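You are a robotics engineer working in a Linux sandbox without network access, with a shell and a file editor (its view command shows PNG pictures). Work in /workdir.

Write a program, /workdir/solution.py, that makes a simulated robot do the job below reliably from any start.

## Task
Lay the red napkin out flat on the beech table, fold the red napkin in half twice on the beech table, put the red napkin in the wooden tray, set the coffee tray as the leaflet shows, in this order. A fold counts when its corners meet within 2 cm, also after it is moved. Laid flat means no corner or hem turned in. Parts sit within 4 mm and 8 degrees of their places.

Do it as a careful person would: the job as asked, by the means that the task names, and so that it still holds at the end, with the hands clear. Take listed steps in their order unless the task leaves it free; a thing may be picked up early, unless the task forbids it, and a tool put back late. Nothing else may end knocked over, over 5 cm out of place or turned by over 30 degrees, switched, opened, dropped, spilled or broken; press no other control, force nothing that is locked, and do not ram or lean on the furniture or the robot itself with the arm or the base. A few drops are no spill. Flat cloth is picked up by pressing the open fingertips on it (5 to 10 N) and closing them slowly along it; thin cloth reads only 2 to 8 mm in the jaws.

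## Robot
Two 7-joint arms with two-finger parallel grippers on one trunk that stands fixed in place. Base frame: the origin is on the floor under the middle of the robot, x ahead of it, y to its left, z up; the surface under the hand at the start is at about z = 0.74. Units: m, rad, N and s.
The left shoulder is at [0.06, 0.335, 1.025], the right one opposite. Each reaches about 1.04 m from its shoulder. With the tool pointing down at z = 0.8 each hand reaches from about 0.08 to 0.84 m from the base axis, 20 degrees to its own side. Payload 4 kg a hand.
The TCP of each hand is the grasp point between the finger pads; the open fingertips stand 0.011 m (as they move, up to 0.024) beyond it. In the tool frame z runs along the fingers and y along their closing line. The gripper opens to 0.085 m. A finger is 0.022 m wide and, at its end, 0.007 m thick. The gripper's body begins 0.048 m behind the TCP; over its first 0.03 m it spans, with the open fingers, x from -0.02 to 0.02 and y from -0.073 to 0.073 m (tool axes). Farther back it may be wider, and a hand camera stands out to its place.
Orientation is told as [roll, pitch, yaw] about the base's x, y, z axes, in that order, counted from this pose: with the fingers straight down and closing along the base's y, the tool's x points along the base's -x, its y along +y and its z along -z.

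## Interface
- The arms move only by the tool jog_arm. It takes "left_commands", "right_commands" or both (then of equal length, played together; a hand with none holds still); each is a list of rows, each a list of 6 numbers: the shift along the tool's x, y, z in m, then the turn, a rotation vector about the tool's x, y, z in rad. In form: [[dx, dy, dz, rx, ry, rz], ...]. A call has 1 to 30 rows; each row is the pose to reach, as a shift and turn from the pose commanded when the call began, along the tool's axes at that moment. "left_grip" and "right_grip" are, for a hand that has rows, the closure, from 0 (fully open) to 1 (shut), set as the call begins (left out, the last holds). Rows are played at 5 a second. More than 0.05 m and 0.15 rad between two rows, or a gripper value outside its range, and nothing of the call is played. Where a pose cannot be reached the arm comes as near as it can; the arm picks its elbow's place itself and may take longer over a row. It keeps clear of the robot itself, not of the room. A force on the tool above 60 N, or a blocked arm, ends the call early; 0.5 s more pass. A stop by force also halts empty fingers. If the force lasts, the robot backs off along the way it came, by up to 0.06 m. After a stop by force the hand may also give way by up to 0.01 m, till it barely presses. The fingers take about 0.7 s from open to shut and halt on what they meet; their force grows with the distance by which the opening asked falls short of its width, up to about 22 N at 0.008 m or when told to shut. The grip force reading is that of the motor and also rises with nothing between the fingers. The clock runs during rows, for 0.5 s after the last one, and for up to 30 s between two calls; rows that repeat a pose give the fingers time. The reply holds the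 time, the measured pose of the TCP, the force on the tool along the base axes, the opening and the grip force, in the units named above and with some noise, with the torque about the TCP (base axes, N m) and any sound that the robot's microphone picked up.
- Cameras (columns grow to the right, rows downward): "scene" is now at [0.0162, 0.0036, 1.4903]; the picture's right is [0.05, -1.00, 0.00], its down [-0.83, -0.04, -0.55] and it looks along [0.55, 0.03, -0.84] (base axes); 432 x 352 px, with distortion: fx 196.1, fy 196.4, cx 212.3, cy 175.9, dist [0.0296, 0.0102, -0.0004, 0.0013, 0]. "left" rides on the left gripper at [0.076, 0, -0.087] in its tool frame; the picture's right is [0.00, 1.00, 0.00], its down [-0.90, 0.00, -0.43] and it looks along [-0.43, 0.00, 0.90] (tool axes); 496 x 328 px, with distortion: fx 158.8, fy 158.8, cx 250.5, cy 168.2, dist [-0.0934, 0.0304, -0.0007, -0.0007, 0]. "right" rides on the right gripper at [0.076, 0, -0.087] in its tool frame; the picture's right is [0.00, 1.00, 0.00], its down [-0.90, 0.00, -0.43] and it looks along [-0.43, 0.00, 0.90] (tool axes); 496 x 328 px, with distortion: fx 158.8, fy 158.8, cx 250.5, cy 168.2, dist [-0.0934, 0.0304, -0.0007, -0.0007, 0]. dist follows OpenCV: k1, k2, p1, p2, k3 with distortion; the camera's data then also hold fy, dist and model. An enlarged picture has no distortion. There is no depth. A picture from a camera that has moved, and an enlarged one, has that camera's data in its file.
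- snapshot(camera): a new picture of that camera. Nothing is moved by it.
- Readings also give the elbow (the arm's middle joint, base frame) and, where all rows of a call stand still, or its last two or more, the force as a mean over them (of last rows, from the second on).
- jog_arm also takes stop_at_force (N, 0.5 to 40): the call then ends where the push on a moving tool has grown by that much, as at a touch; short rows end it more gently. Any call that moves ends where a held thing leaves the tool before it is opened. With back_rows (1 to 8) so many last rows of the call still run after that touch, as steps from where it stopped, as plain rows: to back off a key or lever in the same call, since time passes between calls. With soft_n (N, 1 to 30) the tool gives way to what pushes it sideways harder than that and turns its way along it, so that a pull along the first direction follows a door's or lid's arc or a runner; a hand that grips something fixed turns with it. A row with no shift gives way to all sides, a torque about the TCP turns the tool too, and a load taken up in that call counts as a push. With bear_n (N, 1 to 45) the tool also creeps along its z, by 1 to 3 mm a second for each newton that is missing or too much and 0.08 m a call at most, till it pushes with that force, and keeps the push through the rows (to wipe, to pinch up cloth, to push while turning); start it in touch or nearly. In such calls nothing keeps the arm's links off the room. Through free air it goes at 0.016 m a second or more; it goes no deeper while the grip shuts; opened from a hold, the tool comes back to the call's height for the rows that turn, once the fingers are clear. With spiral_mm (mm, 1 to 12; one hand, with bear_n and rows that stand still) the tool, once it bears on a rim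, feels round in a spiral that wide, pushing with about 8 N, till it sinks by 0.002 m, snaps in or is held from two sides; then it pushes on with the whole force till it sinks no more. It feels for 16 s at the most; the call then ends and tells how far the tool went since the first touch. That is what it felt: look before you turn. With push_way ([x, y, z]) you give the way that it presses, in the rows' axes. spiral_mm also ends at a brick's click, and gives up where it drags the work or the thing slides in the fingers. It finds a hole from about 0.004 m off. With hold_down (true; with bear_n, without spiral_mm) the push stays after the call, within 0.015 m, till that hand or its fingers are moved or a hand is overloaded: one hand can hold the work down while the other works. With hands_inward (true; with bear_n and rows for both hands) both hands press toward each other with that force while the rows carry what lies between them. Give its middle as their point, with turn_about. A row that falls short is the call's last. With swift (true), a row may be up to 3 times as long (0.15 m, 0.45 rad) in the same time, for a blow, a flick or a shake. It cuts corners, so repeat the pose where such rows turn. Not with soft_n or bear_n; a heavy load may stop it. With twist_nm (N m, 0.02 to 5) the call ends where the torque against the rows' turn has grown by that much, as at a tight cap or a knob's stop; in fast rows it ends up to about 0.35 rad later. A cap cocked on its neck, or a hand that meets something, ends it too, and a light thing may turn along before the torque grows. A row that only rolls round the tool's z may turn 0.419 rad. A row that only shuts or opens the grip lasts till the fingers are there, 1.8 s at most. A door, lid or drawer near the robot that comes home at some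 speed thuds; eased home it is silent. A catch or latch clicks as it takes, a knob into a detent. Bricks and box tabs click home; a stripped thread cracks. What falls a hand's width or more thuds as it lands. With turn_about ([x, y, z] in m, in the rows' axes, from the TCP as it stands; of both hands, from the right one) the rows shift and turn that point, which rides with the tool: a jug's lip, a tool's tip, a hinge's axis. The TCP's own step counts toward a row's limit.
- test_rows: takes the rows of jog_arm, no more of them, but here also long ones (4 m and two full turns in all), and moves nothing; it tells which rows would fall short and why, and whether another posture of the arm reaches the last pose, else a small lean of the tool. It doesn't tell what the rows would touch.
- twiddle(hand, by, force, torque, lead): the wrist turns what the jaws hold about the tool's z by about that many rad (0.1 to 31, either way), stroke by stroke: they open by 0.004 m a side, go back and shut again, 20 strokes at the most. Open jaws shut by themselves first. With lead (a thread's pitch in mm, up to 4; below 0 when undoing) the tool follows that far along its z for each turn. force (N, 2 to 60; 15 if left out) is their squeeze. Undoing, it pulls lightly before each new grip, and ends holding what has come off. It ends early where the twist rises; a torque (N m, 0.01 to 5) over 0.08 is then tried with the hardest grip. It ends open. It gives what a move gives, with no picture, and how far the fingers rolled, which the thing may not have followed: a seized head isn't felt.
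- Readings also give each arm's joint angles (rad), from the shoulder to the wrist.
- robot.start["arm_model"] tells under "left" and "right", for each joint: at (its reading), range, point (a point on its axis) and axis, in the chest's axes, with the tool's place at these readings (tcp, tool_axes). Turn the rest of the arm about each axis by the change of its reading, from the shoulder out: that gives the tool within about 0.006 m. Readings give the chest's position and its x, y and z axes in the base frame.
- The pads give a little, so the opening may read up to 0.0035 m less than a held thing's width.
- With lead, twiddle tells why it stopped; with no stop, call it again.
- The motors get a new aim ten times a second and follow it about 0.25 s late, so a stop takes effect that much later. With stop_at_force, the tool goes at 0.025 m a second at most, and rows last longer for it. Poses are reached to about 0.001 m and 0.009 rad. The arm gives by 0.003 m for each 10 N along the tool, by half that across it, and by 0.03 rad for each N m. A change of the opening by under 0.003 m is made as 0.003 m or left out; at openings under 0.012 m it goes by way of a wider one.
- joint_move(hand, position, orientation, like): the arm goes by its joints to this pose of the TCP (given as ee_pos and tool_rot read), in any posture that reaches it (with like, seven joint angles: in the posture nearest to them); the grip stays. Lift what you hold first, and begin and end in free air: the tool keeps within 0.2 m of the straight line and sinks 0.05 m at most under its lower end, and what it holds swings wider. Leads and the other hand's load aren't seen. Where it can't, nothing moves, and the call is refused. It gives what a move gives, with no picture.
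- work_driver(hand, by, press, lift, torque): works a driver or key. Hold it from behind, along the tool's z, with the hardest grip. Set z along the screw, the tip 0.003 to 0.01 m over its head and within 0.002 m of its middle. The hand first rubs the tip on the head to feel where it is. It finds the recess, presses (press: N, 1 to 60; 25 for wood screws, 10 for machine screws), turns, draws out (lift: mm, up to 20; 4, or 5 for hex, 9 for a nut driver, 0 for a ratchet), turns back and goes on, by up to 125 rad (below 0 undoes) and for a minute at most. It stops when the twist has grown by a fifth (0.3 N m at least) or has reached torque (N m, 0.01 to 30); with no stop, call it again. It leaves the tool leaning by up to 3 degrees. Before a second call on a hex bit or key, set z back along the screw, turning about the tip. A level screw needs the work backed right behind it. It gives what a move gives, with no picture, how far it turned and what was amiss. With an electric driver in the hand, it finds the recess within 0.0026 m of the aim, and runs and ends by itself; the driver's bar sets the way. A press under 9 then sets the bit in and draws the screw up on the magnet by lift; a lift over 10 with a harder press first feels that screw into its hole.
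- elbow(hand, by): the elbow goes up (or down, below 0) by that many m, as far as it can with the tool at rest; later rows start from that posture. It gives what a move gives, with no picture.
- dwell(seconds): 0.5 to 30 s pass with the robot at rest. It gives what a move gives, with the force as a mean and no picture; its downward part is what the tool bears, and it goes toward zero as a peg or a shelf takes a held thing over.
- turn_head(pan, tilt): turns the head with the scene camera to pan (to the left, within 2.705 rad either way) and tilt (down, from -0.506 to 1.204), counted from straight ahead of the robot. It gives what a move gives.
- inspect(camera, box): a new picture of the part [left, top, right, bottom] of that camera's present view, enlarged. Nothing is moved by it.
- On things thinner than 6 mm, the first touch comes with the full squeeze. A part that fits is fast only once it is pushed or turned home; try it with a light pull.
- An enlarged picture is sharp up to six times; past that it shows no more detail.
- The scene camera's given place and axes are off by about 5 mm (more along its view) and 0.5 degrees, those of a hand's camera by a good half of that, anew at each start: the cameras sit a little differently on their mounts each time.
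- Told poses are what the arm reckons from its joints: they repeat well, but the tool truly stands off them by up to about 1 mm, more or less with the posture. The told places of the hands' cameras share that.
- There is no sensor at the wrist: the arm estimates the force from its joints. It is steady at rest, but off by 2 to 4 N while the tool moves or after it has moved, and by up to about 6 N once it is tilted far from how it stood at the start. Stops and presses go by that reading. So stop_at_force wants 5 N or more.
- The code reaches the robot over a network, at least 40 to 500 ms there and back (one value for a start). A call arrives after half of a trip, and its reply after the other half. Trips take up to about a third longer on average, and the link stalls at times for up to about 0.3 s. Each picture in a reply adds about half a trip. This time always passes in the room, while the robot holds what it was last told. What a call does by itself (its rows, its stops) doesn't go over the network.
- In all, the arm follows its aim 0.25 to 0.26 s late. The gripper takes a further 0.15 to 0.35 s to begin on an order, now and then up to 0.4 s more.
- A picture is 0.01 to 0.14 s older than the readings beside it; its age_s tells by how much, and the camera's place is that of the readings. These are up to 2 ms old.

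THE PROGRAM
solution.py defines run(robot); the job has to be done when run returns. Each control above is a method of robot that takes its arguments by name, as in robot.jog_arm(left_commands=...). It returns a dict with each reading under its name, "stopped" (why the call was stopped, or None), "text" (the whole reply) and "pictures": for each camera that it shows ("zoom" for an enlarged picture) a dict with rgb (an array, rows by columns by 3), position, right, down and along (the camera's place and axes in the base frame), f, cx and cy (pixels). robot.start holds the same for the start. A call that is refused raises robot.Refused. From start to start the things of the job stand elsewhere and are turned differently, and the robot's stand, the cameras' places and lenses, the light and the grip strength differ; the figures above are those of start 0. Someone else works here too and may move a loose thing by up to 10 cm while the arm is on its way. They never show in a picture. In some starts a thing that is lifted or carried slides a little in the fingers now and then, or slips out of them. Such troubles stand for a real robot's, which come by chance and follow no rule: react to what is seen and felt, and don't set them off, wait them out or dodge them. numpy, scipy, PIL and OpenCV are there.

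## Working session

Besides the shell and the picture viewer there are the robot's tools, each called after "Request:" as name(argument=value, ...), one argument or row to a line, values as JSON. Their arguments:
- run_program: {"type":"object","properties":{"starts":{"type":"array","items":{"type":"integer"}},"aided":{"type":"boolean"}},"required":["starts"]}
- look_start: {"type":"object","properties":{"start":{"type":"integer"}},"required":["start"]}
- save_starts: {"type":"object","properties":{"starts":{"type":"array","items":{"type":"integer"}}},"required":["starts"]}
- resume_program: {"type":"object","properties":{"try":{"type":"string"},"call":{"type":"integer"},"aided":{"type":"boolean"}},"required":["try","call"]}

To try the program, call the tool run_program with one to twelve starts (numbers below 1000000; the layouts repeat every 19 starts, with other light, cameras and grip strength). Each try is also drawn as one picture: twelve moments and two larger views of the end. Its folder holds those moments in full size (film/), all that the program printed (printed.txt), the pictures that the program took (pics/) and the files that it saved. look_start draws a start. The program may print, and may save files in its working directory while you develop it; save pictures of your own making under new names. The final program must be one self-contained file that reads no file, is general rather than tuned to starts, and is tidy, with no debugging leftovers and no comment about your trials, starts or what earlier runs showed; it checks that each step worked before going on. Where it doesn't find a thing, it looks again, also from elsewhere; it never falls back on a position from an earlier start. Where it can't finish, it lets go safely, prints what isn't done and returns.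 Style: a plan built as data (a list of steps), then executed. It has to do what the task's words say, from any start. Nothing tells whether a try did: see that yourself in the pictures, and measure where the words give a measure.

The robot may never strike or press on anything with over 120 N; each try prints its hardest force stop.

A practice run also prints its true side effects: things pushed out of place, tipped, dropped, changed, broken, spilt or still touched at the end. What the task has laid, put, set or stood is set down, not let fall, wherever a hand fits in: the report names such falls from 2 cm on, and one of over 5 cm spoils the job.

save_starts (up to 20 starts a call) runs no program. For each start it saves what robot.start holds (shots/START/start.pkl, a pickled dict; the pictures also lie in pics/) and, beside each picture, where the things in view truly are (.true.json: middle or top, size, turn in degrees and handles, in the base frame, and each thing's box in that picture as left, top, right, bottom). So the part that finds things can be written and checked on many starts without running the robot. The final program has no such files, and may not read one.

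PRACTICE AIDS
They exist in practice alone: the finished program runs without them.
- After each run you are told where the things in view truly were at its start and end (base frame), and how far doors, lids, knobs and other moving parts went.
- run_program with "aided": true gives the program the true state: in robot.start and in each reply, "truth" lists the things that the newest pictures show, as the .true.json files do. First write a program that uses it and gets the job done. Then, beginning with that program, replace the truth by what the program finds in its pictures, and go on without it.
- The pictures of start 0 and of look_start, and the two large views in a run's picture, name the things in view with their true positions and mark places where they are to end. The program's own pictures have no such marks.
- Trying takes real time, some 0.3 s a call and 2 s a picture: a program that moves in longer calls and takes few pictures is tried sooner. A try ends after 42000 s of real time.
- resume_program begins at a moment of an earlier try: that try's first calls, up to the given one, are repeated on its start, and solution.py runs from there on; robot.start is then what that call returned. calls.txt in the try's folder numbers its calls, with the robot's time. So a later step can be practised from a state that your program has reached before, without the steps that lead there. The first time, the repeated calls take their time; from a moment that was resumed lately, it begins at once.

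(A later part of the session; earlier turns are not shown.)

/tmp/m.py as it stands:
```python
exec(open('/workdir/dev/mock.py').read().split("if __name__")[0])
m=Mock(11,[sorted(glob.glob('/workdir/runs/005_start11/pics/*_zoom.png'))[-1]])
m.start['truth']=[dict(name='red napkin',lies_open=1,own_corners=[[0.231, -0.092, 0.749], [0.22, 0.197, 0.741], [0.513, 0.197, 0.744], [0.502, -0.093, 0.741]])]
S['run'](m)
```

```bash
cd /workdir; cat src/40_handling.py src/42_flatten.py src/45_fold.py
```

```text
# ---------------------------------------------------------------- handling the napkin

SHUT_TIP = fingertip(0.0)
HELD_GAP = 0.001         # the jaws read less than this when they are empty
RIDGE_INSET = 0.016      # from a hem to a pinch whose ridge runs away from that hem
RIDGE_OFFSET = 0.0255    # from a hem to a pinch whose ridge runs along that hem

# Discs that cover a hand seen from above: how far ahead of the TCP, how far aside, and the radius.
HAND_DISCS = np.array([(0, 0, 0.055), (-0.075, 0, 0.035), (0, 0.05, 0.022), (0, -0.05, 0.022)])


class Pinch:
    """A place to take the napkin by, and the heading of the ridge that the jaws raise there."""

    def __init__(self, spot, ridge, opening, lean=(0.0, 0.0)):
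        self.spot, self.ridge, self.opening, self.lean = spot, ridge, opening, lean

    def tool(self, hand, height):
        """The pose with the open fingertips this high over the place."""
        z = TABLE_Z + height + fingertip(self.opening) - SHUT_TIP
        return within_reach(hand, fingertips_at(self.spot, z, self.ridge, self.lean))


def fingertips_at(xy, z, yaw, lean=(0.0, 0.0)):
    """The pose that brings the shut fingertips here, with the hand leaning over by this vector of angles."""
    ahead, aside = turned(lean, -yaw)
    tool = pose(xy, z, yaw, ahead, -aside)
    tool[:3] -= SHUT_TIP * axes_of(tool)[:, 2]
    return tool


def within_reach(hand, tool):
    """The pose, leaned about its fingertips if the arm's reach asks for it."""
    leaned = leaned_into_reach(hand, tool)
    leaned[:3] += SHUT_TIP * (axes_of(tool)[:, 2] - axes_of(leaned)[:, 2])
    leaned[2] += 0.011 * abs(leaned[4] - tool[4])
    return leaned


def hand_discs(tool):
    return tool[:2] + turned(HAND_DISCS[:, :2], tool[5])


def awkwardness(room, hand, tool):
    """How ill a pose near the table suits an arm, and how near it comes to the leaflet."""
    x, y = hand_discs(tool).T
    return (3 * (not yaw_allowed(hand, tool)) + 60 * beyond_reach(hand, tool) + abs(tool[4])
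            + 60 * max((x + HAND_DISCS[:, 2] - room.back(y)).max() - 0.015, 0))


def crowding(first, second):
    """By how much the two hands or their wrists would overlap."""
    radii = HAND_DISCS[:, 2]
    overlap = radii[:, None] + radii - length(hand_discs(first)[:, None] - hand_discs(second))
    return max(overlap.max(), 0.125 - length(wrist_of(first) - wrist_of(second)), 0)


def see_cloth(job, picture, low, high, in_tray=False):
    room, view = job.room, TopView(picture, low, high)
    allowed = room.on_table(view.xy, 0.002) & (room.clearance(view.xy, "wooden tray" if in_tray else None) > 0.004)
    return Cloth(view, allowed & (view.xy[..., 0] < room.back(view.xy[..., 1]) - 0.006))


def look_at_napkin(job):
    """The napkin as the scene camera shows it, with the hands out of the way."""
    room = job.room
    job.park_beside_strip()
    right, left = room.free_sides()
    for margin in (0.02, 0.3):
        low = (room.front - 0.01, right - margin)
        high = (max(room.back(right), room.back(left)), left + margin)
        picture = job.rig.enlarge("scene", at_height([low, high, (low[0], high[1]), (high[0], low[1])], TABLE_Z))
        cloth = see_cloth(job, picture, low, high, in_tray=margin > 0.1)
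        if cloth.found and cloth.area > 0.005:
            return cloth
    raise StepFailed("the napkin is not to be seen")


def follow(job, waypoints, **options):
    """Lead the hands through these sets of poses, also if the cloth leaves one of them on the way."""
    return job.rig.move({hand: [tools[hand] for tools in waypoints] for hand in waypoints[0]}, go_on=True, **options)


def holding(job, hands):
    return [hand for hand in hands if job.rig.gap(hand) > HELD_GAP]


def approach(job, cloth, pinches):
    """Hover over the pinches and correct them by the hands' own cameras. Tells whether the napkin is still there."""
    rig = job.rig
    hover = {hand: pinch.tool(hand, 0.105) for hand, pinch in pinches.items()}
    rig.dash({hand: [pose(0.7 * rig.aim[hand][:2] + 0.3 * tool[:2], 0.97, tool[5]), shifted(tool, 0.03), tool]
              for hand, tool in hover.items()}, {hand: pinch.opening for hand, pinch in pinches.items()})
    for hand, pinch in pinches.items():
        if length(rig.aim[hand][:3] - hover[hand][:3]) > 0.01:
            return False
        near = see_cloth(job, rig.snapshot(hand), pinch.spot - 0.11, pinch.spot + 0.11, in_tray=True)
        shift, likeness = cloth.shift_to(near, pinch.spot) if near.found else (0.0, 0.0)
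        if likeness > 0.55:
            pinch.spot = pinch.spot + shift
        elif job.misses < 2:
            return False
    return True


def slack_for(pinches):
    """How far each hand goes toward the other before closing, so that the jaws need not stretch the cloth."""
    if len(pinches) == 1:
        return dict.fromkeys(pinches, np.zeros(2))
    line = direction(pinches["left"].spot - pinches["right"].spot)
    return {hand: -SIDE[hand] * line * pinch.opening / 2 * abs(line @ unit(pinch.ridge + np.pi / 2))
            for hand, pinch in pinches.items()}


def press_and_close(job, pinches, force):
    rig, slack = job.rig, slack_for(pinches)
    rig.move({hand: pinch.tool(hand, 0.005) for hand, pinch in pinches.items()}, speed=0.14)
    rig.move({hand: [rig.aim[hand]] * 3 + [shifted(rig.aim[hand], xy=slack[hand])] for hand in pinches},
             speed=0.04, bear_n=force)
    rig.stay(pinches, gap=0.0, rows=4, bear_n=force)


def take(job, cloth, pinches, force=7):
    """Pinch the napkin at these places. Tells whether every hand holds it; if not, none is left on it."""
    if approach(job, cloth, pinches):
        press_and_close(job, pinches, force)
        if len(holding(job, pinches)) == len(pinches):
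            job.misses = 0
            return True
        let_go(job, {hand: pinch.opening for hand, pinch in pinches.items()},
               {hand: -slack for hand, slack in slack_for(pinches).items()})
    job.misses += 1
    return False


def let_go(job, openings, sweeps):
    """Open the fingers while they rest on the cloth and sweep it, which smooths the pinched ridge out again."""
    rig = job.rig
    rig.stay(openings, rows=2, bear_n=4)
    rig.move({hand: shifted(rig.aim[hand], xy=sweeps[hand]) for hand in openings}, openings,
             speed=0.04, rest=2, go_on=True, bear_n=4)
    rig.move({hand: shifted(rig.aim[hand], 0.06) for hand in openings}, speed=0.15, go_on=True)


# ---------------------------------------------------------------- laying the napkin flat

HANG_Z = 1.075           # of the fingertips, with the napkin hanging clear of the table
SPREADS = 20


class Hold(Pinch):
    """A pinch on the outline, with what is known of the place: the hems it lies on and the corner it is."""

    def __init__(self, spot, ridge, opening, worth, hems=(), corner=None):
        super().__init__(spot, ridge, opening)
        self.worth, self.hems, self.corner = worth, set(hems) - {-1}, corner

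    def with_yaw(self, yaw):
        hold = copy.copy(self)
        hold.ridge = yaw
        return hold


def holds_on(job, cloth):
    """The places at which the napkin can be taken. Each miss makes the jaws open wider."""
    room, outline, normal, count = job.room, cloth.outline, cloth.normal, len(cloth.outline)
    wider = 0.008 * min(job.misses, 2)
    hem_at = np.full(count, -1)
    for number, (first, size) in enumerate(cloth.hem_runs()):
        hem_at[(first + np.arange(size)) % count] = number if size > 30 else -1
    holds = [Hold(corner.xy + RIDGE_INSET * along + (RIDGE_OFFSET + wider / 2) * across, heading(along), 0.04 + wider,
                  2 * corner.score - 0.7, hem_at[[corner.index - 5, (corner.index + 5) % count]], corner)
             for corner in cloth.corners for along, across in (corner.legs, corner.legs[::-1])]
    inward = np.roll(outline, 22, axis=0) + np.roll(outline, -22, axis=0) - 2 * outline
    sharpness = np.sum(inward * normal, axis=1) / 0.044
    tips = (sharpness == ndimage.maximum_filter1d(sharpness, 25, mode="wrap")) & (sharpness > 0.4)
    inward = inward * (sharpness > 0)[:, None] + 0.01 * normal
    spots = outline + 0.025 * inward / length(inward)[:, None]
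    weave = cloth.weave_at(spots)
    for i in np.flatnonzero((tips | (np.arange(count) % 14 == 0)) & ~cloth.cut):
        if any(length(corner.xy - outline[i]) < 0.04 for corner in cloth.corners):
            continue
        if hem_at[i] >= 0 and sharpness[i] < 0.2:
            holds.append(Hold(outline[i] + RIDGE_INSET * normal[i], heading(normal[i]), 0.05 + wider, 0.45, [hem_at[i]]))
        else:
            holds += [Hold(spots[i], weave[i] + quarter, 0.05 + wider, 0.7 * sharpness[i] * tips[i])
                      for quarter in (0, np.pi / 2)]

    def free(hold):
        fingers = hold.spot + np.outer((1, -1), unit(hold.ridge + np.pi / 2)) * (hold.opening / 2 + 0.004)
        off_rim = np.abs(room.things["wooden tray"].outside_by(fingers) + 0.005).min() > 0.02
        return (room.on_table(fingers, 0.008).all() and room.clearance(fingers, but="wooden tray").min() > 0.02
                and off_rim and cloth.view.at(cloth.mask, hold.spot) > 0.5)

    return [hold for hold in holds if free(hold)]


def share_a_hem(first, second):
    """Whether two holds are neighbouring corners."""
    return bool(first.corner and second.corner and first.corner.parity != second.corner.parity
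                and min(first.corner.score, second.corner.score) > 0.77 and length(first.spot - second.spot) < 0.30)


def promise(first, second):
    """How well the napkin is likely to open when it hangs from these two holds."""
    line = first.spot - second.spot
    span, worth = length(line), first.worth + second.worth
    if span < 0.15:
        return -np.inf
    worth += sum(0.4 * abs(unit(hold.ridge) @ line) / span for hold in (first, second) if hold.corner)
    if share_a_hem(first, second):
        return worth + 3
    if first.hems & second.hems:
        return worth + 1 + 3 * span
    return worth - 8 * max(span - 0.24, 0) - 2 * bool(first.corner and second.corner)


class Spread:
    """One go at spreading the napkin: lift it, pull it taut between the hands, and draw it over the table."""

    def __init__(self, job, holds):
        self.job, self.y = job, job.strip_middle()
        room = job.room
        self.far = min(room.back(self.y + 0.17), room.back(self.y - 0.17))
        self.turn, self.way, self.span, self.widest = 0.0, 1, 0.0, 0.0
        self.by_corners = len(holds) == 2 and share_a_hem(*holds.values())
        if len(holds) == 2:
            line = holds["left"].spot - holds["right"].spot
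            self.turn = wrap(np.pi / 2 - heading(line))
            self.span = length(line) - sum(length(slack) for slack in slack_for(holds).values())
            self.widest = 0.35
        if self.by_corners:
            self.way = 1 if sum(turned(sum(hold.corner.legs), self.turn)[0] for hold in holds.values()) < 0 else -1
            self.widest = NAPKIN - sum(RIDGE_INSET if abs(unit(hold.ridge) @ direction(line)) > 0.707
                                       else RIDGE_OFFSET + hold.opening / 2 for hold in holds.values())
        self.end = min(self.far - 0.03, room.front + 0.35) - 0.06 if self.way > 0 else room.front + 0.085
        choices = [self._wrist_choices(hand, hold) for hand, hold in holds.items()]
        self.cost, best = min(((self._cost(choice), choice) for choice in itertools.product(*choices)),
                              key=lambda option: option[0])
        self.holds = {hand: hold for hand, (_, hold, _) in zip(holds, best)}
        self.last_yaws = {hand: yaw for hand, (_, _, yaw) in zip(holds, best)}

    def _wrist_choices(self, hand, hold):
        """The best ways to turn a wrist: what each costs, the hold with its yaw, and the yaw at the end."""
        room, choices = self.job.room, []
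        middle = middle_yaw(hand, hold.spot)
        nearest = middle + wrap(hold.ridge - middle, np.pi)
        for yaw in (nearest, nearest - np.sign(nearest - middle) * np.pi):
            first = awkwardness(room, hand, hold.with_yaw(yaw).tool(hand, 0.0))
            for quarters in (np.floor, np.ceil):
                last_yaw = quarters((yaw + self.turn) / (np.pi / 2)) * np.pi / 2
                last = fingertips_at((self.end, self.y + SIDE[hand] * self.span / 2), TABLE_Z, last_yaw)
                twist = abs(last_yaw - yaw - self.turn) * (1.5 if self.by_corners else 0.25)
                cost = first + awkwardness(room, hand, within_reach(hand, last)) + twist
                choices.append((cost + 0.02 * abs(SIDE[hand] * yaw - 1.6), hold.with_yaw(yaw), last_yaw))
        return choices

    def _cost(self, choice):
        cost = sum(part[0] for part in choice)
        if len(choice) == 1:
            return cost
        holds = {hand: hold for hand, (_, hold, _) in zip(HANDS, choice)}
        slack, parked = slack_for(holds), self.job.rig.aim
        down = [shifted(hold.tool(hand, 0.0), xy=slack[hand]) for hand, hold in holds.items()]
        pairs = [down, [shifted(tool, xy=0.2 * (parked[hand][:2] - tool[:2])) for hand, tool in zip(HANDS, down)],
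                 [pose((0, SIDE[hand] * self.span / 2), 1, yaw) for hand, (_, _, yaw) in zip(HANDS, choice)]]
        return (cost + 100 * max(crowding(*pair) for pair in pairs) + 4 * max(abs(self.turn) - 1.65, 0)
                + 0.08 * abs(self.turn) + 0.3 * (self.way < 0))

    def _poses(self, hands, middle, z, span, part=1.0):
        """The hands about this middle, with this part of their turn done."""
        line = unit(np.pi / 2 - (1 - part) * self.turn)
        yaws = {hand: (1 - part) * self.holds[hand].ridge + part * self.last_yaws[hand] for hand in hands}
        return {hand: within_reach(hand, fingertips_at(middle + SIDE[hand] * line * span / 2, z, yaws[hand]))
                for hand in hands}

    def _tips(self, hands):
        rig = self.job.rig
        tips = np.array([(rig.aim[hand][:3] + SHUT_TIP * axes_of(rig.aim[hand])[:, 2])[:2] for hand in hands])
        return tips.mean(axis=0), length(tips[0] - tips[-1])

    def run(self, cloth):
        job, rig, front = self.job, self.job.rig, self.job.room.front
        if not take(job, cloth, self.holds):
            return
        hands = list(self.holds)
        start, span = self._tips(hands)
        above = np.array([front + 0.03 if self.way > 0 else min(self.end + 0.27, self.far - 0.03), self.y])
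        follow(job, [self._poses(hands, start + part * (above - start), z, span, part)
                     for part, z in ((0, 0.80), (0.25, 0.90), (0.5, 0.98), (0.75, 1.04), (1, HANG_Z))])
        if len(holding(job, hands)) == 2 and self.widest > span + 0.004:
            taut = not rig.move(self._poses(hands, above, HANG_Z, self.widest), stop_at_force=5)
            span = self._tips(hands)[1] - 0.01 * taut
        held = holding(job, hands)
        if len(held) == 1 < len(hands):
            other, = set(hands) - set(held)
            rig.dash({other: pose((0.42, 0.38 * SIDE[other]), 1.08, rig.aim[other][5])})
            hands, span = held, 0.0
        if held:
            self._lay(hands, span, above[0])

    def _lay(self, hands, span, start):
        """Lay the napkin down behind the hands: drawn over the table's front edge, or lowered toward the robot."""
        front, end, way = self.job.room.front, self.end, self.way
        if way > 0:
            path = [(front - 0.025, 1.035), (front - 0.025, 0.915), (front + 0.11, 0.80)]
        else:
            path = [(start + part * (end - start), z) for part, z in ((0, 1.035), (0.2, 0.985), (0.5, 0.90), (0.8, 0.815))]
        path += [(end + 0.008 * way, 0.772), (end, TABLE_Z + 0.004)]
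        follow(self.job, [self._poses(hands, np.array([x, self.y]), z, span) for x, z in path], speed=0.18)
        sweeps = {}
        for hand in hands:
            outward, across = np.array([way, SIDE[hand] * (span > 0)]), unit(self.last_yaws[hand] + np.pi / 2)
            sweeps[hand] = outward * (0.015, 0.004) + across * (across @ outward) * self.holds[hand].opening / 2
        let_go(self.job, {hand: self.holds[hand].opening + 0.004 for hand in hands}, sweeps)


def plan_spread(job, cloth, one_handed):
    """The most promising way to lift the napkin that also suits the arms."""
    holds = holds_on(job, cloth)
    if not holds:
        raise StepFailed("no part of the napkin lies free")
    for hold in holds:
        hold.worth += job.chance.normal(0, 0.06 + 0.15 * job.misses)
    pairs = [(promise(*pair), pair) for pair in itertools.combinations(holds, 2) if not one_handed]
    best, best_value = None, -1.0
    for value, pair in sorted(pairs, key=lambda option: -option[0])[:60]:
        for left, right in (pair, pair[::-1]):
            if value > best_value and left.spot[1] > right.spot[1] - 0.06:
                spread = Spread(job, {"left": left, "right": right})
                if value - spread.cost > best_value and spread.cost < 1.5:
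                    best, best_value = spread, value - spread.cost
    if best:
        return best
    singles = sorted(holds, key=lambda hold: -hold.worth - 4 * length(hold.spot - cloth.middle))[:6]
    spreads = [(hold, Spread(job, {hand: hold})) for hold in singles for hand in HANDS]
    return min(spreads, key=lambda option: option[1].cost + 0.1 * singles.index(option[0]))[1]


def smooth_out(job, cloth):
    """Stroke the corners outward with the shut fingertips, two opposite ones at a time."""
    rig, corners = job.rig, cloth.quadrangle()
    for left, right in (corners[[0, 2]], corners[[1, 3]]):
        line = direction(left - right)
        spots = {"left": left - 0.026 * line, "right": right + 0.026 * line}
        above, down = ({hand: within_reach(hand, fingertips_at(spot, z, SIDE[hand] * np.pi / 2))
                        for hand, spot in spots.items()} for z in (0.80, TABLE_Z + 0.005))
        rig.dash(above, dict.fromkeys(HANDS, 0.0))
        rig.move(down, speed=0.12)
        stroke = np.clip((NAPKIN * np.sqrt(2) - length(left - right)) / 2, 0, 0.02) + 0.006
        rig.move({hand: [rig.aim[hand]] * 3 + [shifted(rig.aim[hand], xy=SIDE[hand] * stroke * line)] for hand in HANDS},
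                 speed=0.04, rest=1, bear_n=4)
        rig.move({hand: shifted(rig.aim[hand], 0.06) for hand in HANDS}, speed=0.15)


def lies_flat(cloth, slack=0.0):
    """Whether the outline is the whole square, with no corner or hem turned in."""
    return (cloth.area > (0.965 - 3 * slack) * NAPKIN ** 2 and cloth.sides().min() > 0.278 - slack
            and cloth.bulge() < 0.012 + slack / 2 and cloth.hem.mean() > 0.8)


def flatten(job):
    """Spread the napkin again and again, each time by the best places that show, till it lies flat."""
    smoothed, areas = 0, []
    for _ in range(SPREADS):
        cloth = look_at_napkin(job)
        if lies_flat(cloth, 0.004 * smoothed) and (len(cloth.corners) == 4 or not smoothed):
            return
        if len(cloth.corners) == 4 and lies_flat(cloth, 0.03) and smoothed < 2:
            smooth_out(job, cloth)
            smoothed += 1
            continue
        areas += [cloth.area] * (not job.misses)
        stuck = len(areas) > 3 and max(areas[-3:]) < 0.5 * NAPKIN ** 2
        spread = plan_spread(job, cloth, one_handed=stuck or job.misses > 3)
        if len(spread.holds) == 1:
            areas.clear()
        spread.run(cloth)
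        smoothed = 0
    raise StepFailed("the napkin would not lie flat")


# ---------------------------------------------------------------- folding the napkin and putting it away

FORWARD = np.array([1.0, 0.0])
FOLD_TRIES = 4


def is_rectangle(cloth, size, slack):
    """Whether the outline is a rectangle of this depth and width."""
    return np.abs(cloth.sides() - np.tile(size, 2)).max() < slack and cloth.bulge() < slack


def axes_across(cloth):
    """The middle of a rectangular outline, and the directions forward and to the left along its sides."""
    far_left, near_left, near_right, far_right = corners = cloth.quadrangle()
    leftward = direction(far_left + near_left - near_right - far_right)
    return corners.mean(axis=0), turned(leftward, -np.pi / 2), leftward


def slip_off(job, hands, way, reach):
    """Open the leaning fingers a little and draw them off the crease that they have laid down."""
    rig = job.rig
    rig.stay(hands, gap=0.02, rows=2)
    rig.move({hand: [shifted(rig.aim[hand], 0.0, way * reach), shifted(rig.aim[hand], 0.07, way * (reach + 0.015))]
              for hand in hands}, speed=0.1, go_on=True)


def fold_once(job):
    """Lift the napkin by the middles of its side hems, so that it hangs folded, and draw it onto the table."""
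    front, y = job.room.front, job.strip_middle()
    for _ in range(FOLD_TRIES):
        cloth = look_at_napkin(job)
        if not is_rectangle(cloth, (NAPKIN, NAPKIN), 0.035):
            break
        corners = cloth.quadrangle()
        middles = {"left": corners[:2].mean(axis=0), "right": corners[2:].mean(axis=0)}
        line = direction(middles["left"] - middles["right"])
        pinches = {hand: Pinch(cloth.edge_towards(middle, SIDE[hand] * line) - SIDE[hand] * RIDGE_INSET * line,
                               heading(line) - np.pi * (hand == "right"), 0.042 + 0.004 * job.misses)
                   for hand, middle in middles.items()}
        if not take(job, cloth, pinches):
            continue
        span = length(pinches["left"].spot - pinches["right"].spot)
        path = [{hand: fingertips_at(pinch.spot, 0.92, pinch.ridge) for hand, pinch in pinches.items()}]
        path += [{hand: fingertips_at((front + x, y + SIDE[hand] * span / 2), z, SIDE[hand] * np.pi / 2, 0.5 * FORWARD)
                  for hand in HANDS} for x, z in ((-0.03, 0.92), (-0.03, 0.81), (0.06, 0.77), (0.21, 0.751))]
        follow(job, path, speed=0.15, rest=1)
        slip_off(job, HANDS, FORWARD, 0.03)
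        if is_rectangle(look_at_napkin(job), (NAPKIN / 2, NAPKIN), 0.02):
            return
        break
    raise StepFailed("the first fold is not true")


def fold_again(job):
    """Lift the folded strip by the middles of its long edges, and lay it down toward the left."""
    for _ in range(FOLD_TRIES):
        cloth = look_at_napkin(job)
        if not is_rectangle(cloth, (NAPKIN / 2, NAPKIN), 0.025):
            break
        middle, forward, leftward = axes_across(cloth)
        near, far = cloth.edge_towards(middle, -forward), cloth.edge_towards(middle, forward)
        pinches = {"left": Pinch(far - 0.017 * forward, heading(forward) + np.pi, FOLD2[0], 0.05 * forward),
                   "right": Pinch(near + FOLD2[1] * forward, heading(forward), FOLD2[0], -0.05 * forward)}
        if not take(job, cloth, pinches, force=FOLD2[2]):
            continue
        top, last = 0.93 - FOLD2[0] / 2, min(0.055, 0.085 - middle[1])

        def poses(along, z, lean):
            return {hand: fingertips_at(pinch.spot + along * leftward, z, pinch.ridge, pinch.lean + lean * leftward)
                    for hand, pinch in pinches.items()}

        follow(job, [poses(0, top, 0)], speed=0.15, rest=1)
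        follow(job, [poses(last - 0.225, top, 0.4)], speed=0.15, rest=2)
        follow(job, [poses(last + along, z, 0.4) for along, z in
                     ((-0.205, top - 0.028), (-0.095, top - 0.068), (-0.035, 0.79), (0, 0.755))], speed=0.12, rest=1)
        slip_off(job, HANDS, leftward, 0.045)
        if is_rectangle(look_at_napkin(job), (NAPKIN / 2, NAPKIN / 2), 0.045):
            return
        break
    raise StepFailed("the second fold is not true")


def scoop_up(job):
    """Take the folded napkin by the middle of its far crease. Returns that crease's outward direction.

    One finger holds the layers down while the other, on the table, pushes them all up against it.
    """
    rig = job.rig
    for _ in range(FOLD_TRIES):
        cloth = look_at_napkin(job)
        middle, forward, leftward = axes_across(cloth)
        pinch = Pinch(cloth.edge_towards(middle, forward) - 0.021 * forward, heading(leftward), 0.06, 0.09 * forward)
        if approach(job, cloth, {"left": pinch}):
            rig.move({"left": pinch.tool("left", 0.007)}, speed=0.12)
            rig.stay(["left"], rows=4, bear_n=7)
            for gap in (0.045, 0.03, 0.015, 0.0):
                rig.move({"left": shifted(rig.aim["left"], xy=-0.0075 * forward)}, {"left": gap}, speed=0.02, bear_n=7)
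            if holding(job, ["left"]):
                job.misses = 0
                return forward
            let_go(job, {"left": 0.054}, {"left": 0.027 * forward})
        job.misses += 1
    raise StepFailed("the folded napkin could not be picked up")


def move_folded(job, find_place):
    """Lift the folded napkin, which lets its layers hang true, and lay it down at a place."""
    rig = job.rig
    forward = scoop_up(job)
    spot, yaw = rig.aim["left"][:2].copy(), rig.aim["left"][5]
    follow(job, [{"left": fingertips_at(spot - back * forward, z, yaw)} for back, z in ((0.03, 0.82), (0.06, 0.905))],
           speed=0.15, rest=1)
    centre, way, floor = find_place()
    yaw += wrap(heading(way) - heading(forward))
    follow(job, [{"left": within_reach("left", fingertips_at(centre + along * way, z, yaw))} for along, z in
                 ((-0.16, 0.905), (-0.15, 0.85), (-0.08, 0.815), (-0.02, 0.785), (0.025, floor + 0.007))],
           speed=0.12, spin=0.5, rest=1)
    rig.stay(["left"], rows=2, bear_n=4)
    for gap in (0.018, 0.036, 0.054):
        rig.move({"left": shifted(rig.aim["left"], xy=0.009 * way)}, {"left": gap}, speed=0.025, go_on=True, bear_n=4)
    rig.move({"left": shifted(rig.aim["left"], 0.1)}, speed=0.12, go_on=True)


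def square_up(job):
    move_folded(job, lambda: (np.array([job.room.front + 0.17, job.strip_middle()]), FORWARD, TABLE_Z))
    look_at_napkin(job)


def put_away(job):
    def in_wooden_tray():
        tray = job.room.things["wooden tray"]
        return tray.centre, unit(np.pi / 2 + wrap(tray.yaw, np.pi / 2)), TABLE_Z + 0.005

    look_at_wooden_tray(job)
    move_folded(job, in_wooden_tray)
```

```bash
cd /workdir; cat dev/mk.sh dev/wrap.py dev/draw.py dev/e3.py dev/mock.py dev/m.py dev/t.py dev/tops.py dev/cyc.py dev/show.sh dev/v.sh
```

```text
#!/bin/bash
# mk.sh experiment.py
cd /workdir; cat src/[1-8]*.py dev/wrap.py dev/wrapc.py dev/draw.py "$1" > solution.py; python3 -m py_compile solution.py && python3 -m pyflakes solution.py 2>/dev/null | grep -v redefinition | head


# ================================================================ development harness
import time as _time, pickle as _pickle, traceback as _tb
_LOG=open('log.txt','a')
def log(*a): print(' '.join(map(str,a)).replace(', ',',').replace('-0.0,','0,').replace('0.0,','0,').replace('[0.','[.').replace(',0.',',.').replace('-0.','-.'),file=_LOG,flush=True)
def r3(v,n=3): return np.round(np.asarray(v,float),n).tolist()
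TRUTH={}
class Spy:
    def __init__(s,robot):
        s.r=robot; s.Refused=robot.Refused; s.n=0; s.start=robot.start; s.note(s.start)
        if 'left_ee_pos' not in s.start: s.start=s.dwell(seconds=0.5)
    def note(s,o):
        for t in (o.get('truth') or []): TRUTH[t['name']]=t
    def __getattr__(s,name):
        f=getattr(s.r,name)
        def call(**k):
            t=_time.time(); o=f(**k); s.n+=1; s.note(o)
            if name in('snapshot','inspect'): log('#%d'%s.n,name,k.get('camera')); return o
            hs=[h for h in HANDS if h+'_commands' in k or k.get('hand')==h]
            opts={a:b for a,b in k.items() if not a.endswith('commands') and a not in('like',)}
            log('#%d'%s.n,name[:4],len(k.get(hs[0]+'_commands',[])) if hs else '',{a:(round(b,2) if isinstance(b,float) else b) for a,b in opts.items()},'t',o.get('time'),o.get('stopped') or '',
                *['%s %s %s F%s gap %s q%s'%(h[0].upper(),r3(o[h+'_ee_pos']),r3(o[h+'_tool_rot'],2),r3(o[h+'_contact_force'],0),o[h+'_finger_gap'],r3(o[h+'_joint angles'],1)) for h in hs if h+'_ee_pos' in o])
            ex=[l for l in o['text'].split('\n') if l and not l.startswith(('left_','right_','time','chest','head','left joints','right joints'))]
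            if ex: log('    ',ex)
            return o
        return call
def ip(p): return tuple(int(round(float(v))) for v in p)
_PIC=[0]; _LAST={}
def save_cloth(c,tag,pinches=()):
    n=TRUTH.get('red napkin'); o=draw_cloth(c,n and n['own_corners'],'%s %s'%(tag,n['lies_open'] if n else ''))
    for p in pinches: cv2.line(o,ip(c.view.pixel(p.edge)),ip(c.view.pixel(p.spot)),(0,255,0),3)
    cv2.imwrite('top_%s.png'%tag,o)
_look=look_at_napkin
def look_at_napkin(job):
    c=_look(job); _PIC[0]+=1; _LAST['tag']='%02d'%_PIC[0]; n=TRUTH.get('red napkin') or {}
    log('LOOK',_LAST['tag'],'call',job.rig.robot.n,'t',job.rig.reply['time'],'area %.3f hem %.2f'%(c.area/0.09,c.hem.mean()),'corners',[(r3(k.xy),round(k.score,2),k.parity) for k in c.corners],'TRUE',n.get('lies_open'),n.get('top_z'),n.get('own_corners'))
    save_cloth(c,_LAST['tag']); _LAST['cloth']=c; return c
_take=take
def take(job,pinches,yaws,*a,**k):
    log('TAKE',{h:(p.kind,r3(p.spot),round(np.degrees(heading(p.inward))),round(np.degrees(yaws[h]))) for h,p in pinches.items()})
    if 'cloth' in _LAST: save_cloth(_LAST['cloth'],_LAST['tag'],pinches.values())
    o=_take(job,pinches,yaws,*a,**k)
    log('TOOK',o and {h:r3(p.spot-pinches[h].spot) for h,p in o.items()}); return o
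def ip(p): return tuple(int(round(float(v))) for v in p)
def draw_cloth(c,truth=None,label=''):
    v=c.view; o=np.clip(v.rgb[...,::-1]-4,0,255).astype(np.uint8).copy()
    if c.found:
        px=v.pixel(c.outline); n=len(px)
        cv2.polylines(o,[px.round().astype(np.int32)],True,(60,60,60),1)
        for a,m in c.hem_runs():
            if m>25: cv2.polylines(o,[(px-v.pixel(c.outline+c.normal*0.003)+px)[(a+np.arange(m))%n].round().astype(np.int32)],False,(255,80,0),2)
        for k in c.corners:
            cv2.circle(o,ip(v.pixel(k.xy)),9,(255,0,255) if k.parity else (0,255,255),2); cv2.putText(o,'%d'%(100*k.score),ip(v.pixel(k.xy-k.inward*0.025)+[-8,4]),0,0.45,(0,0,0),1)
    if truth is not None:
        for i,q in enumerate(truth): cv2.putText(o,str(i),ip(v.pixel(np.array(q[:2]))+[-5,5]),0,0.55,(0,150,0),2)
    cv2.putText(o,label,(2,14),0,0.55,(0,0,0),2)
    return o
SPREADS=5
def run(robot):
    job=Job(Spy(robot))
    try:
        survey(job); log('ROOM',job.room.front,job.room.left,{n:(r3(b.centre),round(np.degrees(b.yaw))) for n,b in job.room.things.items()},job.rig.offset['scene'])
        make_room(job); log('SIDES',job.room.free_sides())
        flatten(job); print('flat')
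    except StepFailed as e:
        print(e); look_at_napkin(job)
    except Exception: log(_tb.format_exc()); print(_tb.format_exc()[-300:])
"""kinematic mock with planar pictures: catches exceptions, row limits and reach faults"""
import sys,os,json,glob,pickle,random,numpy as np,cv2
from scipy.spatial.transform import Rotation as Rot
os.makedirs('/tmp/mock',exist_ok=True); os.chdir('/tmp/mock'); open('log.txt','w').close()
S={}; exec(compile(open('/workdir/solution.py').read(),'/workdir/solution.py','exec'),S)
def loadp(path):
    p=json.load(open(path[:-4]+'.json')); p['rgb']=cv2.imread(path)[:,:,::-1].copy(); return p
class Refused(Exception): pass
class Mock:
    Refused=Refused
    def __init__(s,n,naps):
        s.start=pickle.load(open(f'/workdir/shots/{n}/start.pkl','rb')); s.st=dict(s.start); s.naps=naps; s.k=0
        s.T={t['name']:t for t in json.load(open(f'/workdir/shots/{n}/pics/000_scene.true.json'))['things']}
        s.v=S['TopView'](S['Picture'](s.start['pictures']['scene']),(0,-0.9),(1,0.9),0.001,0.748)
        s.bg=(s.v.rgb-4).copy(); W=s.T['wooden tray']; s.wm=S['Box'](W['centre'][:2],np.radians(W['yaw']),(0.26,0.26)).outside_by(s.v.xy)<0
        s.sprite=s.bg[s.wm]; s.wood=np.median(s.bg[(s.v.xy[...,0]>0.28)&(s.v.xy[...,0]<0.6)&(abs(s.v.xy[...,1])<0.5)],0)
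        s.bg[s.wm]=s.wood; s.bg[np.linalg.norm(s.v.xy-s.T['red napkin']['centre'][:2],axis=-1)<0.15]=s.wood
        s.ws=np.zeros(2); s.hold=False; s.t=0
        s.pose={h:(np.array(s.st[h+'_ee_pos']),S['axes_of'](np.r_[0,0,0,s.st[h+'_tool_rot']])) for h in('left','right')}
    def world(s):
        im=s.bg.copy(); r,c=np.nonzero(s.wm); im[r-int(s.ws[0]*1000),c-int(s.ws[1]*1000)]=s.sprite
        f=s.naps[s.k%len(s.naps)]; v=S['TopView'](S['Picture'](loadp(f)),(0.2,-0.2),(0.6,0.3)); c=S['Cloth'](v,v.xy[...,0]>0)
        r,q=np.nonzero(c.mask); d=(c.middle-[0.40,0.03])*1000; w=np.median(v.rgb[~c.mask],0)
        im[r+400+int(d[0]),q+600+int(d[1])]=(v.rgb[c.mask]-4)*s.wood/w
        return np.clip(im,0,255).astype(np.uint8)
    def reply(s):
        o=dict(s.st,stopped=None,text='',time=round(s.t,1)); o.pop('pictures',None)
        for h,(p,R) in s.pose.items(): o[h+'_ee_pos']=p.tolist(); o[h+'_tool_rot']=Rot.from_matrix(R@np.diag([-1,1,-1.])).as_euler('xyz').tolist()
        return o
    def jog_arm(s,**k):
        m=3 if k.get('swift') else 1
        assert not(k.get('swift') and 'bear_n' in k)
        for h in('left','right'):
            if h+'_commands' not in k: continue
            rows=np.array(k[h+'_commands']); assert 1<=len(rows)<=30; p,R=s.pose[h]; prev=np.zeros(6)
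            for r in rows:
                assert np.linalg.norm(r[:3]-prev[:3])<=0.05*m,(r,prev); assert (Rot.from_rotvec(prev[3:]).inv()*Rot.from_rotvec(r[3:])).magnitude()<=0.15*m,(r,prev); prev=r
                q=p+R@r[:3]; w=q-0.31*(R@Rot.from_rotvec(r[3:]).as_matrix())[:,2]; d=np.linalg.norm(w-[0.06,0.335*S['SIDE'][h],1.025])
                if not 0.245<d<0.72: print('reach',h,q.round(3),round(d,3))
            if h+'_grip' in k:
                g=0.085*(1-k[h+'_grip']); was=s.st[h+'_finger_gap']; s.hold=h=='left' and g==0 and was>0.045
                if g>0.02 and 0<was<0.002 and h=='left': s.k+=1
                s.st[h+'_finger_gap']=max(g,0.006 if s.hold else 0.0015)
            if s.hold and h=='left': s.ws+=(R@rows[-1,:3])[:2]
            s.pose[h]=(p+R@rows[-1,:3],R@Rot.from_rotvec(rows[-1,3:]).as_matrix())
        s.t+=len(rows)/5+0.7; return s.reply()
    def cam(s,c):
        d=dict(s.start['pictures'][c]); d['dist']=None
        if c!='scene':
            p,R=s.pose[c]; d.update(position=p+R@[.076,0,-.087],right=R@[0,1,0],down=R@[-.903,0,-.43],along=R@[-.43,0,.903])
        d['fy']=d['f']; return d
    def render(s,d,W,H):
        u,v=np.meshgrid(np.arange(W),np.arange(H)); ray=((u-d['cx'])/d['f'])[...,None]*d['right']+((v-d['cy'])/d['f'])[...,None]*d['down']+np.array(d['along'])
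        X=d['position']+ray*((0.744-d['position'][2])/np.minimum(ray[...,2:],-1e-3))
        d['rgb']=S['sample'](cv2.GaussianBlur(s.world(),(0,0),0.8),s.v.pixel(X[...,:2])); return d
    def snapshot(s,camera):
        d=s.cam(camera); H,W=d['rgb'].shape[:2]; return dict(s.reply(),pictures={camera:s.render(d,W,H)})
    def inspect(s,camera,box):
        d=s.cam(camera); H,W=d['rgb'].shape[:2]; k=min(W/(box[2]-box[0]),H/(box[3]-box[1]))
        d.update(f=d['f']*k,fy=d['f']*k,cx=(d['cx']-box[0])*k,cy=(d['cy']-box[1])*k)
        return dict(s.reply(),pictures={'zoom':s.render(d,int(k*(box[2]-box[0])),int(k*(box[3]-box[1])))})
    def turn_head(s,**k): return s.reply()
    def dwell(s,**k): return s.reply()
    def joint_move(s,hand,position,orientation,like=None):
        s.pose[hand]=(np.array(position),S['axes_of'](np.r_[0,0,0,orientation])); s.st[hand+'_joint angles']=like; return s.reply()
if __name__=='__main__':
    n=int(sys.argv[1]); naps=[sorted(glob.glob(f'/workdir/runs/{a}/pics/*_zoom.png'))[int(b)] for a,b in (x.split(':') for x in sys.argv[2:])]
    S['run'](Mock(n,naps))
import sys; sys.path.insert(0,'/workdir/dev')
import mock,glob,numpy as np
naps=[sorted(glob.glob('/workdir/runs/005_start11/pics/*_zoom.png'))[-1]]
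m=mock.Mock(11,naps); m.t=float(sys.argv[1]); m.start['time']=m.t
m.T['red napkin']['own_corners']=[[.284,-.116,.75],[.284,.178,.75],[.283,.181,.75],[.282,-.111,.75]]
mock.S['TRUTH'].update(m.T); mock.S['run'](m)
import sys,json,glob,pickle,os,importlib.util,time
import numpy as np,cv2
def build(*parts):
    ns={}
    exec(compile(''.join(open(f).read() for f in sorted(glob.glob('/workdir/src/*.py'))),'sol','exec'),ns); return ns
globals().update(build())
def loadpic(path):
    p=json.load(open(path[:-4]+'.json')); p['rgb']=cv2.imread(path)[:,:,::-1].copy(); return Picture(p)
def grid(ims,cols,out='/tmp/m0.png',scale=1):
    H=max(i.shape[0] for i in ims);W=max(i.shape[1] for i in ims); rows=(len(ims)+cols-1)//cols
    M=np.zeros((rows*H,cols*W,3),np.uint8)
    for k,i in enumerate(ims):
        r,c=divmod(k,cols); M[r*H:r*H+i.shape[0],c*W:c*W+i.shape[1]]=i
    if scale!=1: M=cv2.resize(M,None,fx=scale,fy=scale,interpolation=cv2.INTER_AREA)
    cv2.imwrite(out,M)
exec(open('/workdir/dev/draw.py').read())
def picmap(d):
    """log call number -> picture file"""
    ns=[int(l.split()[0][1:]) for l in open(d+'/log.txt') if l.startswith('#') and l.split()[1] in('snapshot','inspect')]
    fs=[f for f in sorted(glob.glob(d+'/pics/*.png')) if not f.split('/')[-1].startswith('000')]
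    return dict(zip(ns,fs[-len(ns):] if len(fs)>len(ns) else fs))
import sys,cv2,numpy as np,glob,os,re
# tops.py run scale tags  starts
run,sc=sys.argv[1],float(sys.argv[2]); tags=sys.argv[3].split(','); starts=sys.argv[4].split(',') if len(sys.argv)>4 else [d.split('start')[1] for d in sorted(glob.glob(f'runs/{run}_start*'))]
S=int(320*sc);Hh=int(266*sc)
M=np.zeros((len(starts)*Hh,len(tags)*S,3),np.uint8)
for r,s in enumerate(starts):
    for c,t in enumerate(tags):
        f=f'runs/{run}_start{s}/top_{t}.png'
        if t.startswith('z'):
            z=sorted(glob.glob(f'runs/{run}_start{s}/pics/*_zoom.png')); k=int(t[1:]); f=z[k] if k<len(z) else ''
        if not os.path.exists(f): continue
        im=cv2.imread(f); k=min(S/im.shape[1],Hh/im.shape[0]); im=cv2.resize(im,None,fx=k,fy=k,interpolation=cv2.INTER_AREA)[:Hh,:S]
        cv2.putText(im,f'{s}:{t}',(2,12),0,0.45,(0,255,0),1)
        M[r*Hh:r*Hh+im.shape[0],c*S:c*S+im.shape[1]]=im
cv2.imwrite('/tmp/m0.png',M)
import sys,re,glob
run=sys.argv[1]
for s in sys.argv[2].split(','):
    print('==',s); out=''
    for l in open(f'runs/{run}_start{s}/log.txt'):
        if l.startswith('LOOK'):
            if out: print(out)
            out='%s c%s op %s '%(l.split()[1],l.split()[3],l.split('TRUE')[1].split()[0]); on=False
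        elif l.startswith('TAKE'): out+=' '.join(re.findall(r"\('(\w+)'",l))
        elif l.startswith('TOOK'): out+=' NONE' if 'None' in l else ''
        elif l.startswith('#') and 'jog' in l and out:
            g=[round(1000*float(x),1) for x in re.findall(r'gap ([-\d.]+)',l)]
            F=re.findall(r'F\[(.*?)\]',l); P=[eval(x) for x in re.findall(r'[LR] (\[.*?\])',l)]
            st=re.search(r' t [\d.]+ (.*?) ?[LR] \[',l).group(1).strip()[:28]
            if "_grip': 1.0" in l: on=True; out+=' |close %s'%g
            elif on and "_grip': 0." in l: on=False
            elif on and 'bear_n' not in l:
                sp=round(sum((a-b)**2 for a,b in zip(*P))**.5,3) if len(P)==2 else ''
                out+=' |%s%s %s%s'%('STR ' if 'stop_at' in l else '',sp,g,(' !'+st) if st else '')+(' Fy%s'%[int(eval(f)[1]) for f in F] if 'stop_at' in l else '')
        elif l.startswith('     [') and 'reach' in l: out+=' [reach:%s]'%l[l.index('reach'):][:60]
    print(out)
#!/bin/bash
cd /workdir/runs/$1; date; grep -v "snapshot\|inspect\|START\|END" log.txt | sed 's/ q\[[^]]*\]//g' | cut -c1-${2:-200}; python3 ../../dev/mont.py /tmp/m0.png 4 0.8 $(ls top_E*.png top_C*.png 2>/dev/null | sort -r -t_ -k2.1,2.1 -s)
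#!/bin/bash
cd /workdir; (echo "$2"; cat $1) > /tmp/v.py; dev/mk.sh /tmp/v.py
```

```bash
cd /workdir; cat dev/e8body.py; ls runs; cat shots/0/pics/000_scene.true.json | head -c 2500
```

```text
SPREADS=5
def corners_true():
    return np.array(TRUTH['red napkin']['own_corners'])[:,:2]
def close_up(job,hands,tag,r=0.06):
    rig=job.rig
    for h in hands:
        P=rig.snapshot(h); cv2.imwrite('top_%s%s.png'%(tag,h[0]),P.rgb[...,::-1])
    log('TRUE',tag,TRUTH['red napkin']['own_corners'],TRUTH['red napkin']['top_z'])
def side_view(job,tag):
    rig=job.rig; c=np.array(TRUTH['red napkin']['centre'])
    P=rig.enlarge('scene',c+0.19*np.array([(1,1,0),(1,-1,0),(-1,1,0),(-1,-1,0)])); cv2.imwrite('top_%ss.png'%tag,P.rgb[...,::-1])
    log('TRUE',tag,TRUTH['red napkin']['own_corners'],TRUTH['red napkin']['top_z'])
def pinch_at(job,spots,yaws,g,tag,force=7):
    rig=job.rig
    rig.dash({h:[leaned_pinch(h,spots[h],0.95,yaws[h]),leaned_pinch(h,spots[h],0.87,yaws[h])] for h in spots},dict.fromkeys(spots,g))
    close_up(job,spots,tag+'h')
    rig.move({h:leaned_pinch(h,spots[h],TABLE_Z+fingertip(g)+0.006,yaws[h]) for h in spots},speed=0.15)
    rig.stay(spots,rows=4,bear_n=force)
    rig.stay(spots,gap=0.0,rows=4,bear_n=force)

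def tipped(xy,z,yaw,way,lean,pitch=0.0):
    t=pose(xy,z,yaw,pitch,-lean*np.sign(unit(yaw+np.pi/2)@way)); t[:3]-=0.0245*axes_of(t)[:,2]; return t
def release(job,hands,way,tag):
    rig=job.rig
    rig.stay(hands,gap=0.02,rows=2)
    rig.move({h:[shifted(rig.aim[h],0.0,way*0.045),shifted(rig.aim[h],0.07,way*0.06)] for h in hands},speed=0.1)

def zoom(job,h,tag,r=0.045):
    rig=job.rig; rig.snapshot(h); t=rig.aim[h]; p=t[:3]+0.0245*axes_of(t)[:,2]; p[2]=max(p[2]-0.02,0.742)
    P=rig.enlarge(h,p+r*np.array([(1,1,0),(1,-1,0),(-1,1,0),(-1,-1,0)])); cv2.imwrite('top_%s%s.png'%(tag,h[0]),P.rgb[...,::-1])
    log('TRUE',tag,TRUTH['red napkin']['own_corners'],TRUTH['red napkin']['top_z'])
def go(job,ws,**k):
    rig=job.rig
    if not rig.move({h:[w[h] for w in ws] for h in ws[0]},**k): rig.move(ws[-1],**k)
def spread_of(): C=corners_true(); return max(length(a-b) for a in C for b in C)
def fold2(job):
    rig=job.rig; Y=np.array([0,1.0])
    C=corners_true(); L=(C[1]+C[2])/2; R=(C[0]+C[3])/2; line=direction(L-R); w=turned(line,-np.pi/2); yaw=heading(w)
    hem=(L+R)/2; crease=hem+0.148*w; g=G; P=PITCH; ys={'right':yaw,'left':yaw+np.pi}; spots={'right':hem+INSET*w,'left':crease-0.015*w}
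    rig.dash({h:[tipped(spots[h]+SIDE[h]*0.02*w,0.88,ys[h],Y,0,P),tipped(spots[h],0.78,ys[h],Y,0,P)] for h in HANDS},dict.fromkeys(HANDS,g))
    go(job,[{h:tipped(spots[h],0.742-0.0245+fingertip(g),ys[h],Y,0,P) for h in HANDS}],speed=0.1)
    rig.stay(HANDS,rows=4,bear_n=FORCE); rig.stay(HANDS,gap=0.0,rows=4,bear_n=FORCE); zoom(job,'right','E2')
    def two(s,z,lean): return {h:tipped(spots[h]+s*line,z,ys[h],Y,lean,P) for h in HANDS}
    H=0.93-g/2; go(job,[two(0,H,0)],speed=0.15,rest=1); zoom(job,'right','E3',0.07)
    if 0.0016<rig.gap('right')<0.0026: return None
    go(job,[two(-0.17,H,0.4)],speed=0.15,rest=3)
    go(job,[two(-0.15,H-0.028,0.4),two(-0.04,H-0.068,0.4),two(0.02,0.79,0.4),two(0.055,0.755,0.4)],speed=0.12,rest=1)
    zoom(job,'right','E35',0.1); release(job,HANDS,line,'E'); return spots,line,w
def carry(job,spots,line,w):
    rig=job.rig; cloth=look_at_napkin(job); side_view(job,'E4')
    edge=(spots['left']+spots['right'])/2; edge=edge+line*(((cloth.outline-edge)@line)[np.abs((cloth.outline-edge)@w)<0.03].max()+0.006); log('edge',r3(edge))
    yaw=heading(w); g=0.06 if SCRAPE else 0.085; spot=edge-(0.051-g/2 if SCRAPE else 0.0735)*line
    rig.dash({'left':[pose(spot,0.95,yaw),pose(spot,0.82,yaw)]},{'left':g}); zoom(job,'left','C0',0.09)
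    rig.move({'left':tipped(spot,0.746-0.0245+fingertip(g),yaw,line,0.09*SCRAPE)},speed=0.12); rig.stay(['left'],rows=4,bear_n=7 if SCRAPE else 10)
    for k in range(4*SCRAPE):
        g-=0.015; rig.move({'left':shifted(rig.aim['left'],xy=-0.0075*line)},{'left':max(g,0)},speed=0.02,bear_n=7)
        if k==1: zoom(job,'left','C1')
    if not SCRAPE: rig.stay(['left'],gap=0.0,rows=4,bear_n=10)
    zoom(job,'left','C2'); at=rig.aim['left'][:2].copy()
    tray=np.array(TRUTH['wooden tray']['centre'][:2]); ty=wrap(np.radians(TRUTH['wooden tray']['yaw']),np.pi/2); way=unit(ty+np.pi/2)
    if SCRAPE:
        go(job,[{'left':tipped(at-0.03*line,0.82,yaw,line,0)},{'left':tipped(at-0.06*line,0.89,yaw,line,0)}],speed=0.15,rest=2); side_view(job,'C3')
        go(job,[{'left':tipped(tray+way*s,z,ty,way,l)} for s,z,l in ((-0.16,0.89,0),(-0.15,0.85,0),(-0.08,0.815,0),(-0.02,0.785,0),(0.03,0.752,0))],speed=0.12,rest=1)
        rig.stay(['left'],rows=2,bear_n=4); log('x'); zoom(job,'left','C35',0.1)
        for k in range(3): rig.move({'left':shifted(rig.aim['left'],xy=0.009*way)},{'left':0.018*(k+1)},speed=0.025,bear_n=4)
    else:
        go(job,[{'left':tipped(at,0.85,yaw,line,0)}],speed=0.15,rest=2); side_view(job,'C3')
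        go(job,[{'left':tipped(tray,z,ty,way,0)} for z in (0.85,0.752)],speed=0.12,rest=1); zoom(job,'left','C35',0.1)
        rig.stay(['left'],rows=2,bear_n=10); rig.stay(['left'],gap=0.085,rows=6,bear_n=10)
    rig.move({'left':shifted(rig.aim['left'],0.1)},speed=0.12)
    close_up(job,['left'],'C4'); job.park(-0.3,0.1); side_view(job,'C5')
def run(robot):
    job=Job(Spy(robot)); log('START',_time.time())
    try:
        job.room=Room(job.rig.snapshot('scene')); o=fold2(job)
        if o: carry(job,*o)
    except Exception: log(_tb.format_exc()); print(_tb.format_exc()[-300:])
    log('END',_time.time())
002_start0
003_start0
003_start11
003_start2
003_start6
004_start0
004_start10
004_start12
004_start14
004_start2
004_start3
004_start4
004_start5
004_start7
004_start9
005_start0
005_start1
005_start10
005_start11
005_start13
005_start16
005_start17
005_start2
005_start3
005_start5
005_start8
005_start9
006_start11
007_start0
007_start1
007_start10
007_start11
007_start15
007_start16
007_start18
007_start2
007_start3
007_start5
007_start8
007_start9
008_start11
009_start11
010_start11
011_start11
012_start11
013_start11
014_start11
015_start100
015_start102
015_start103
015_start104
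015_start105
015_start106
015_start109
015_start111
015_start95
015_start97
015_start98
015_start99
{"time_s": 0.0, "things": [{"name": "red napkin", "centre": [0.348, 0.021, 0.762], "corners": [[0.426, -0.014, 0.764], [0.424, 0.062, 0.763], [0.229, 0.039, 0.75], [0.225, -0.015, 0.753]], "top_z": 0.807, "own_corners": [[0.337, 0.018, 0.741], [0.433, 0.04, 0.741], [0.354, 0.007, 0.788], [0.227, 0.003, 0.741]], "lies_open": 0.21, "box": [199, 187, 227, 240]}, {"name": "beech table", "top": [0.6, 0.03, 0.74], "size": [1.23, 0.79], "yaw": -90.0}, {"name": "wooden tray inside", "top": [0.395, 0.237, 0.745], "size": [0.226, 0.226], "yaw": -120.0}, {"name": "copper coffee tray", "centre": [0.305, -0.269, 0.745], "size": [0.25, 0.15, 0.011], "yaw": -94.0, "tilt": 0, "foot_top_z": [0.74, 0.751], "box": [254, 203, 322, 246]}, {"name": "coffee saucer", "centre": [0.54, -0.227, 0.754], "size": [0.092, 0.092, 0.02], "yaw": -78.0, "tilt": 0, "foot_top_z": [0.744, 0.764], "box": [259, 162, 280, 179]}, {"name": "small water tumbler", "centre": [0.441, -0.219, 0.78], "size": [0.05, 0.048, 0.072], "yaw": -78.0, "tilt": 0, "foot_top_z": [0.744, 0.816], "box": [265, 177, 280, 196]}, {"name": "brass sweet dish", "centre": [0.462, -0.298, 0.757], "size": [0.054, 0.054, 0.027], "yaw": -78.0, "tilt": 0, "foot_top_z": [0.744, 0.771], "box": [282, 180, 296, 192]}, {"name": "lemon cologne bottle", "centre": [0.493, -0.353, 0.784], "size": [0.03, 0.03, 0.08], "yaw": -78.0, "tilt": 0, "foot_top_z": [0.744, 0.824], "box": [296, 171, 308, 185]}, {"name": "guest cup", "centre": [0.577, -0.352, 0.772], "size": [0.073, 0.057, 0.055], "yaw": -78.0, "tilt": 0, "foot_top_z": [0.744, 0.799], "box": [288, 155, 306, 171]}, {"name": "domed dish lid", "centre": [0.486, -0.415, 0.767], "size": [0.055, 0.055, 0.046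], "yaw": -78.0, "tilt": 0, "foot_top_z": [0.744, 0.79], "box": [308, 178, 321, 189]}, {"name": "crockery tray", "centre": [0.52, -0.305, 0.744], "size": [0.27, 0.19, 0.009], "yaw": -78.0, "tilt": 0, "foot_top_z": [0.74, 0.749], "box": [253, 157, 324, 200]}, {"name": "wooden tray", "centre": [0.395, 0.237, 0.754], "size": [0.24, 0.24, 0.028], "yaw": -120.0, "tilt": 0, "foot_top_z": [0.74, 0.768], "box": [120, 163, 201, 235]}, {"name": "coffee tray leaflet", "centre": [0.74, -0.052, 0.873], "size": [0.42, 0.193, 0.265], "yaw": -82.0, "tilt": 0, "foot_top_z": [0.74, 1.005], "box": [186, 83, 283, 157]}]}
```

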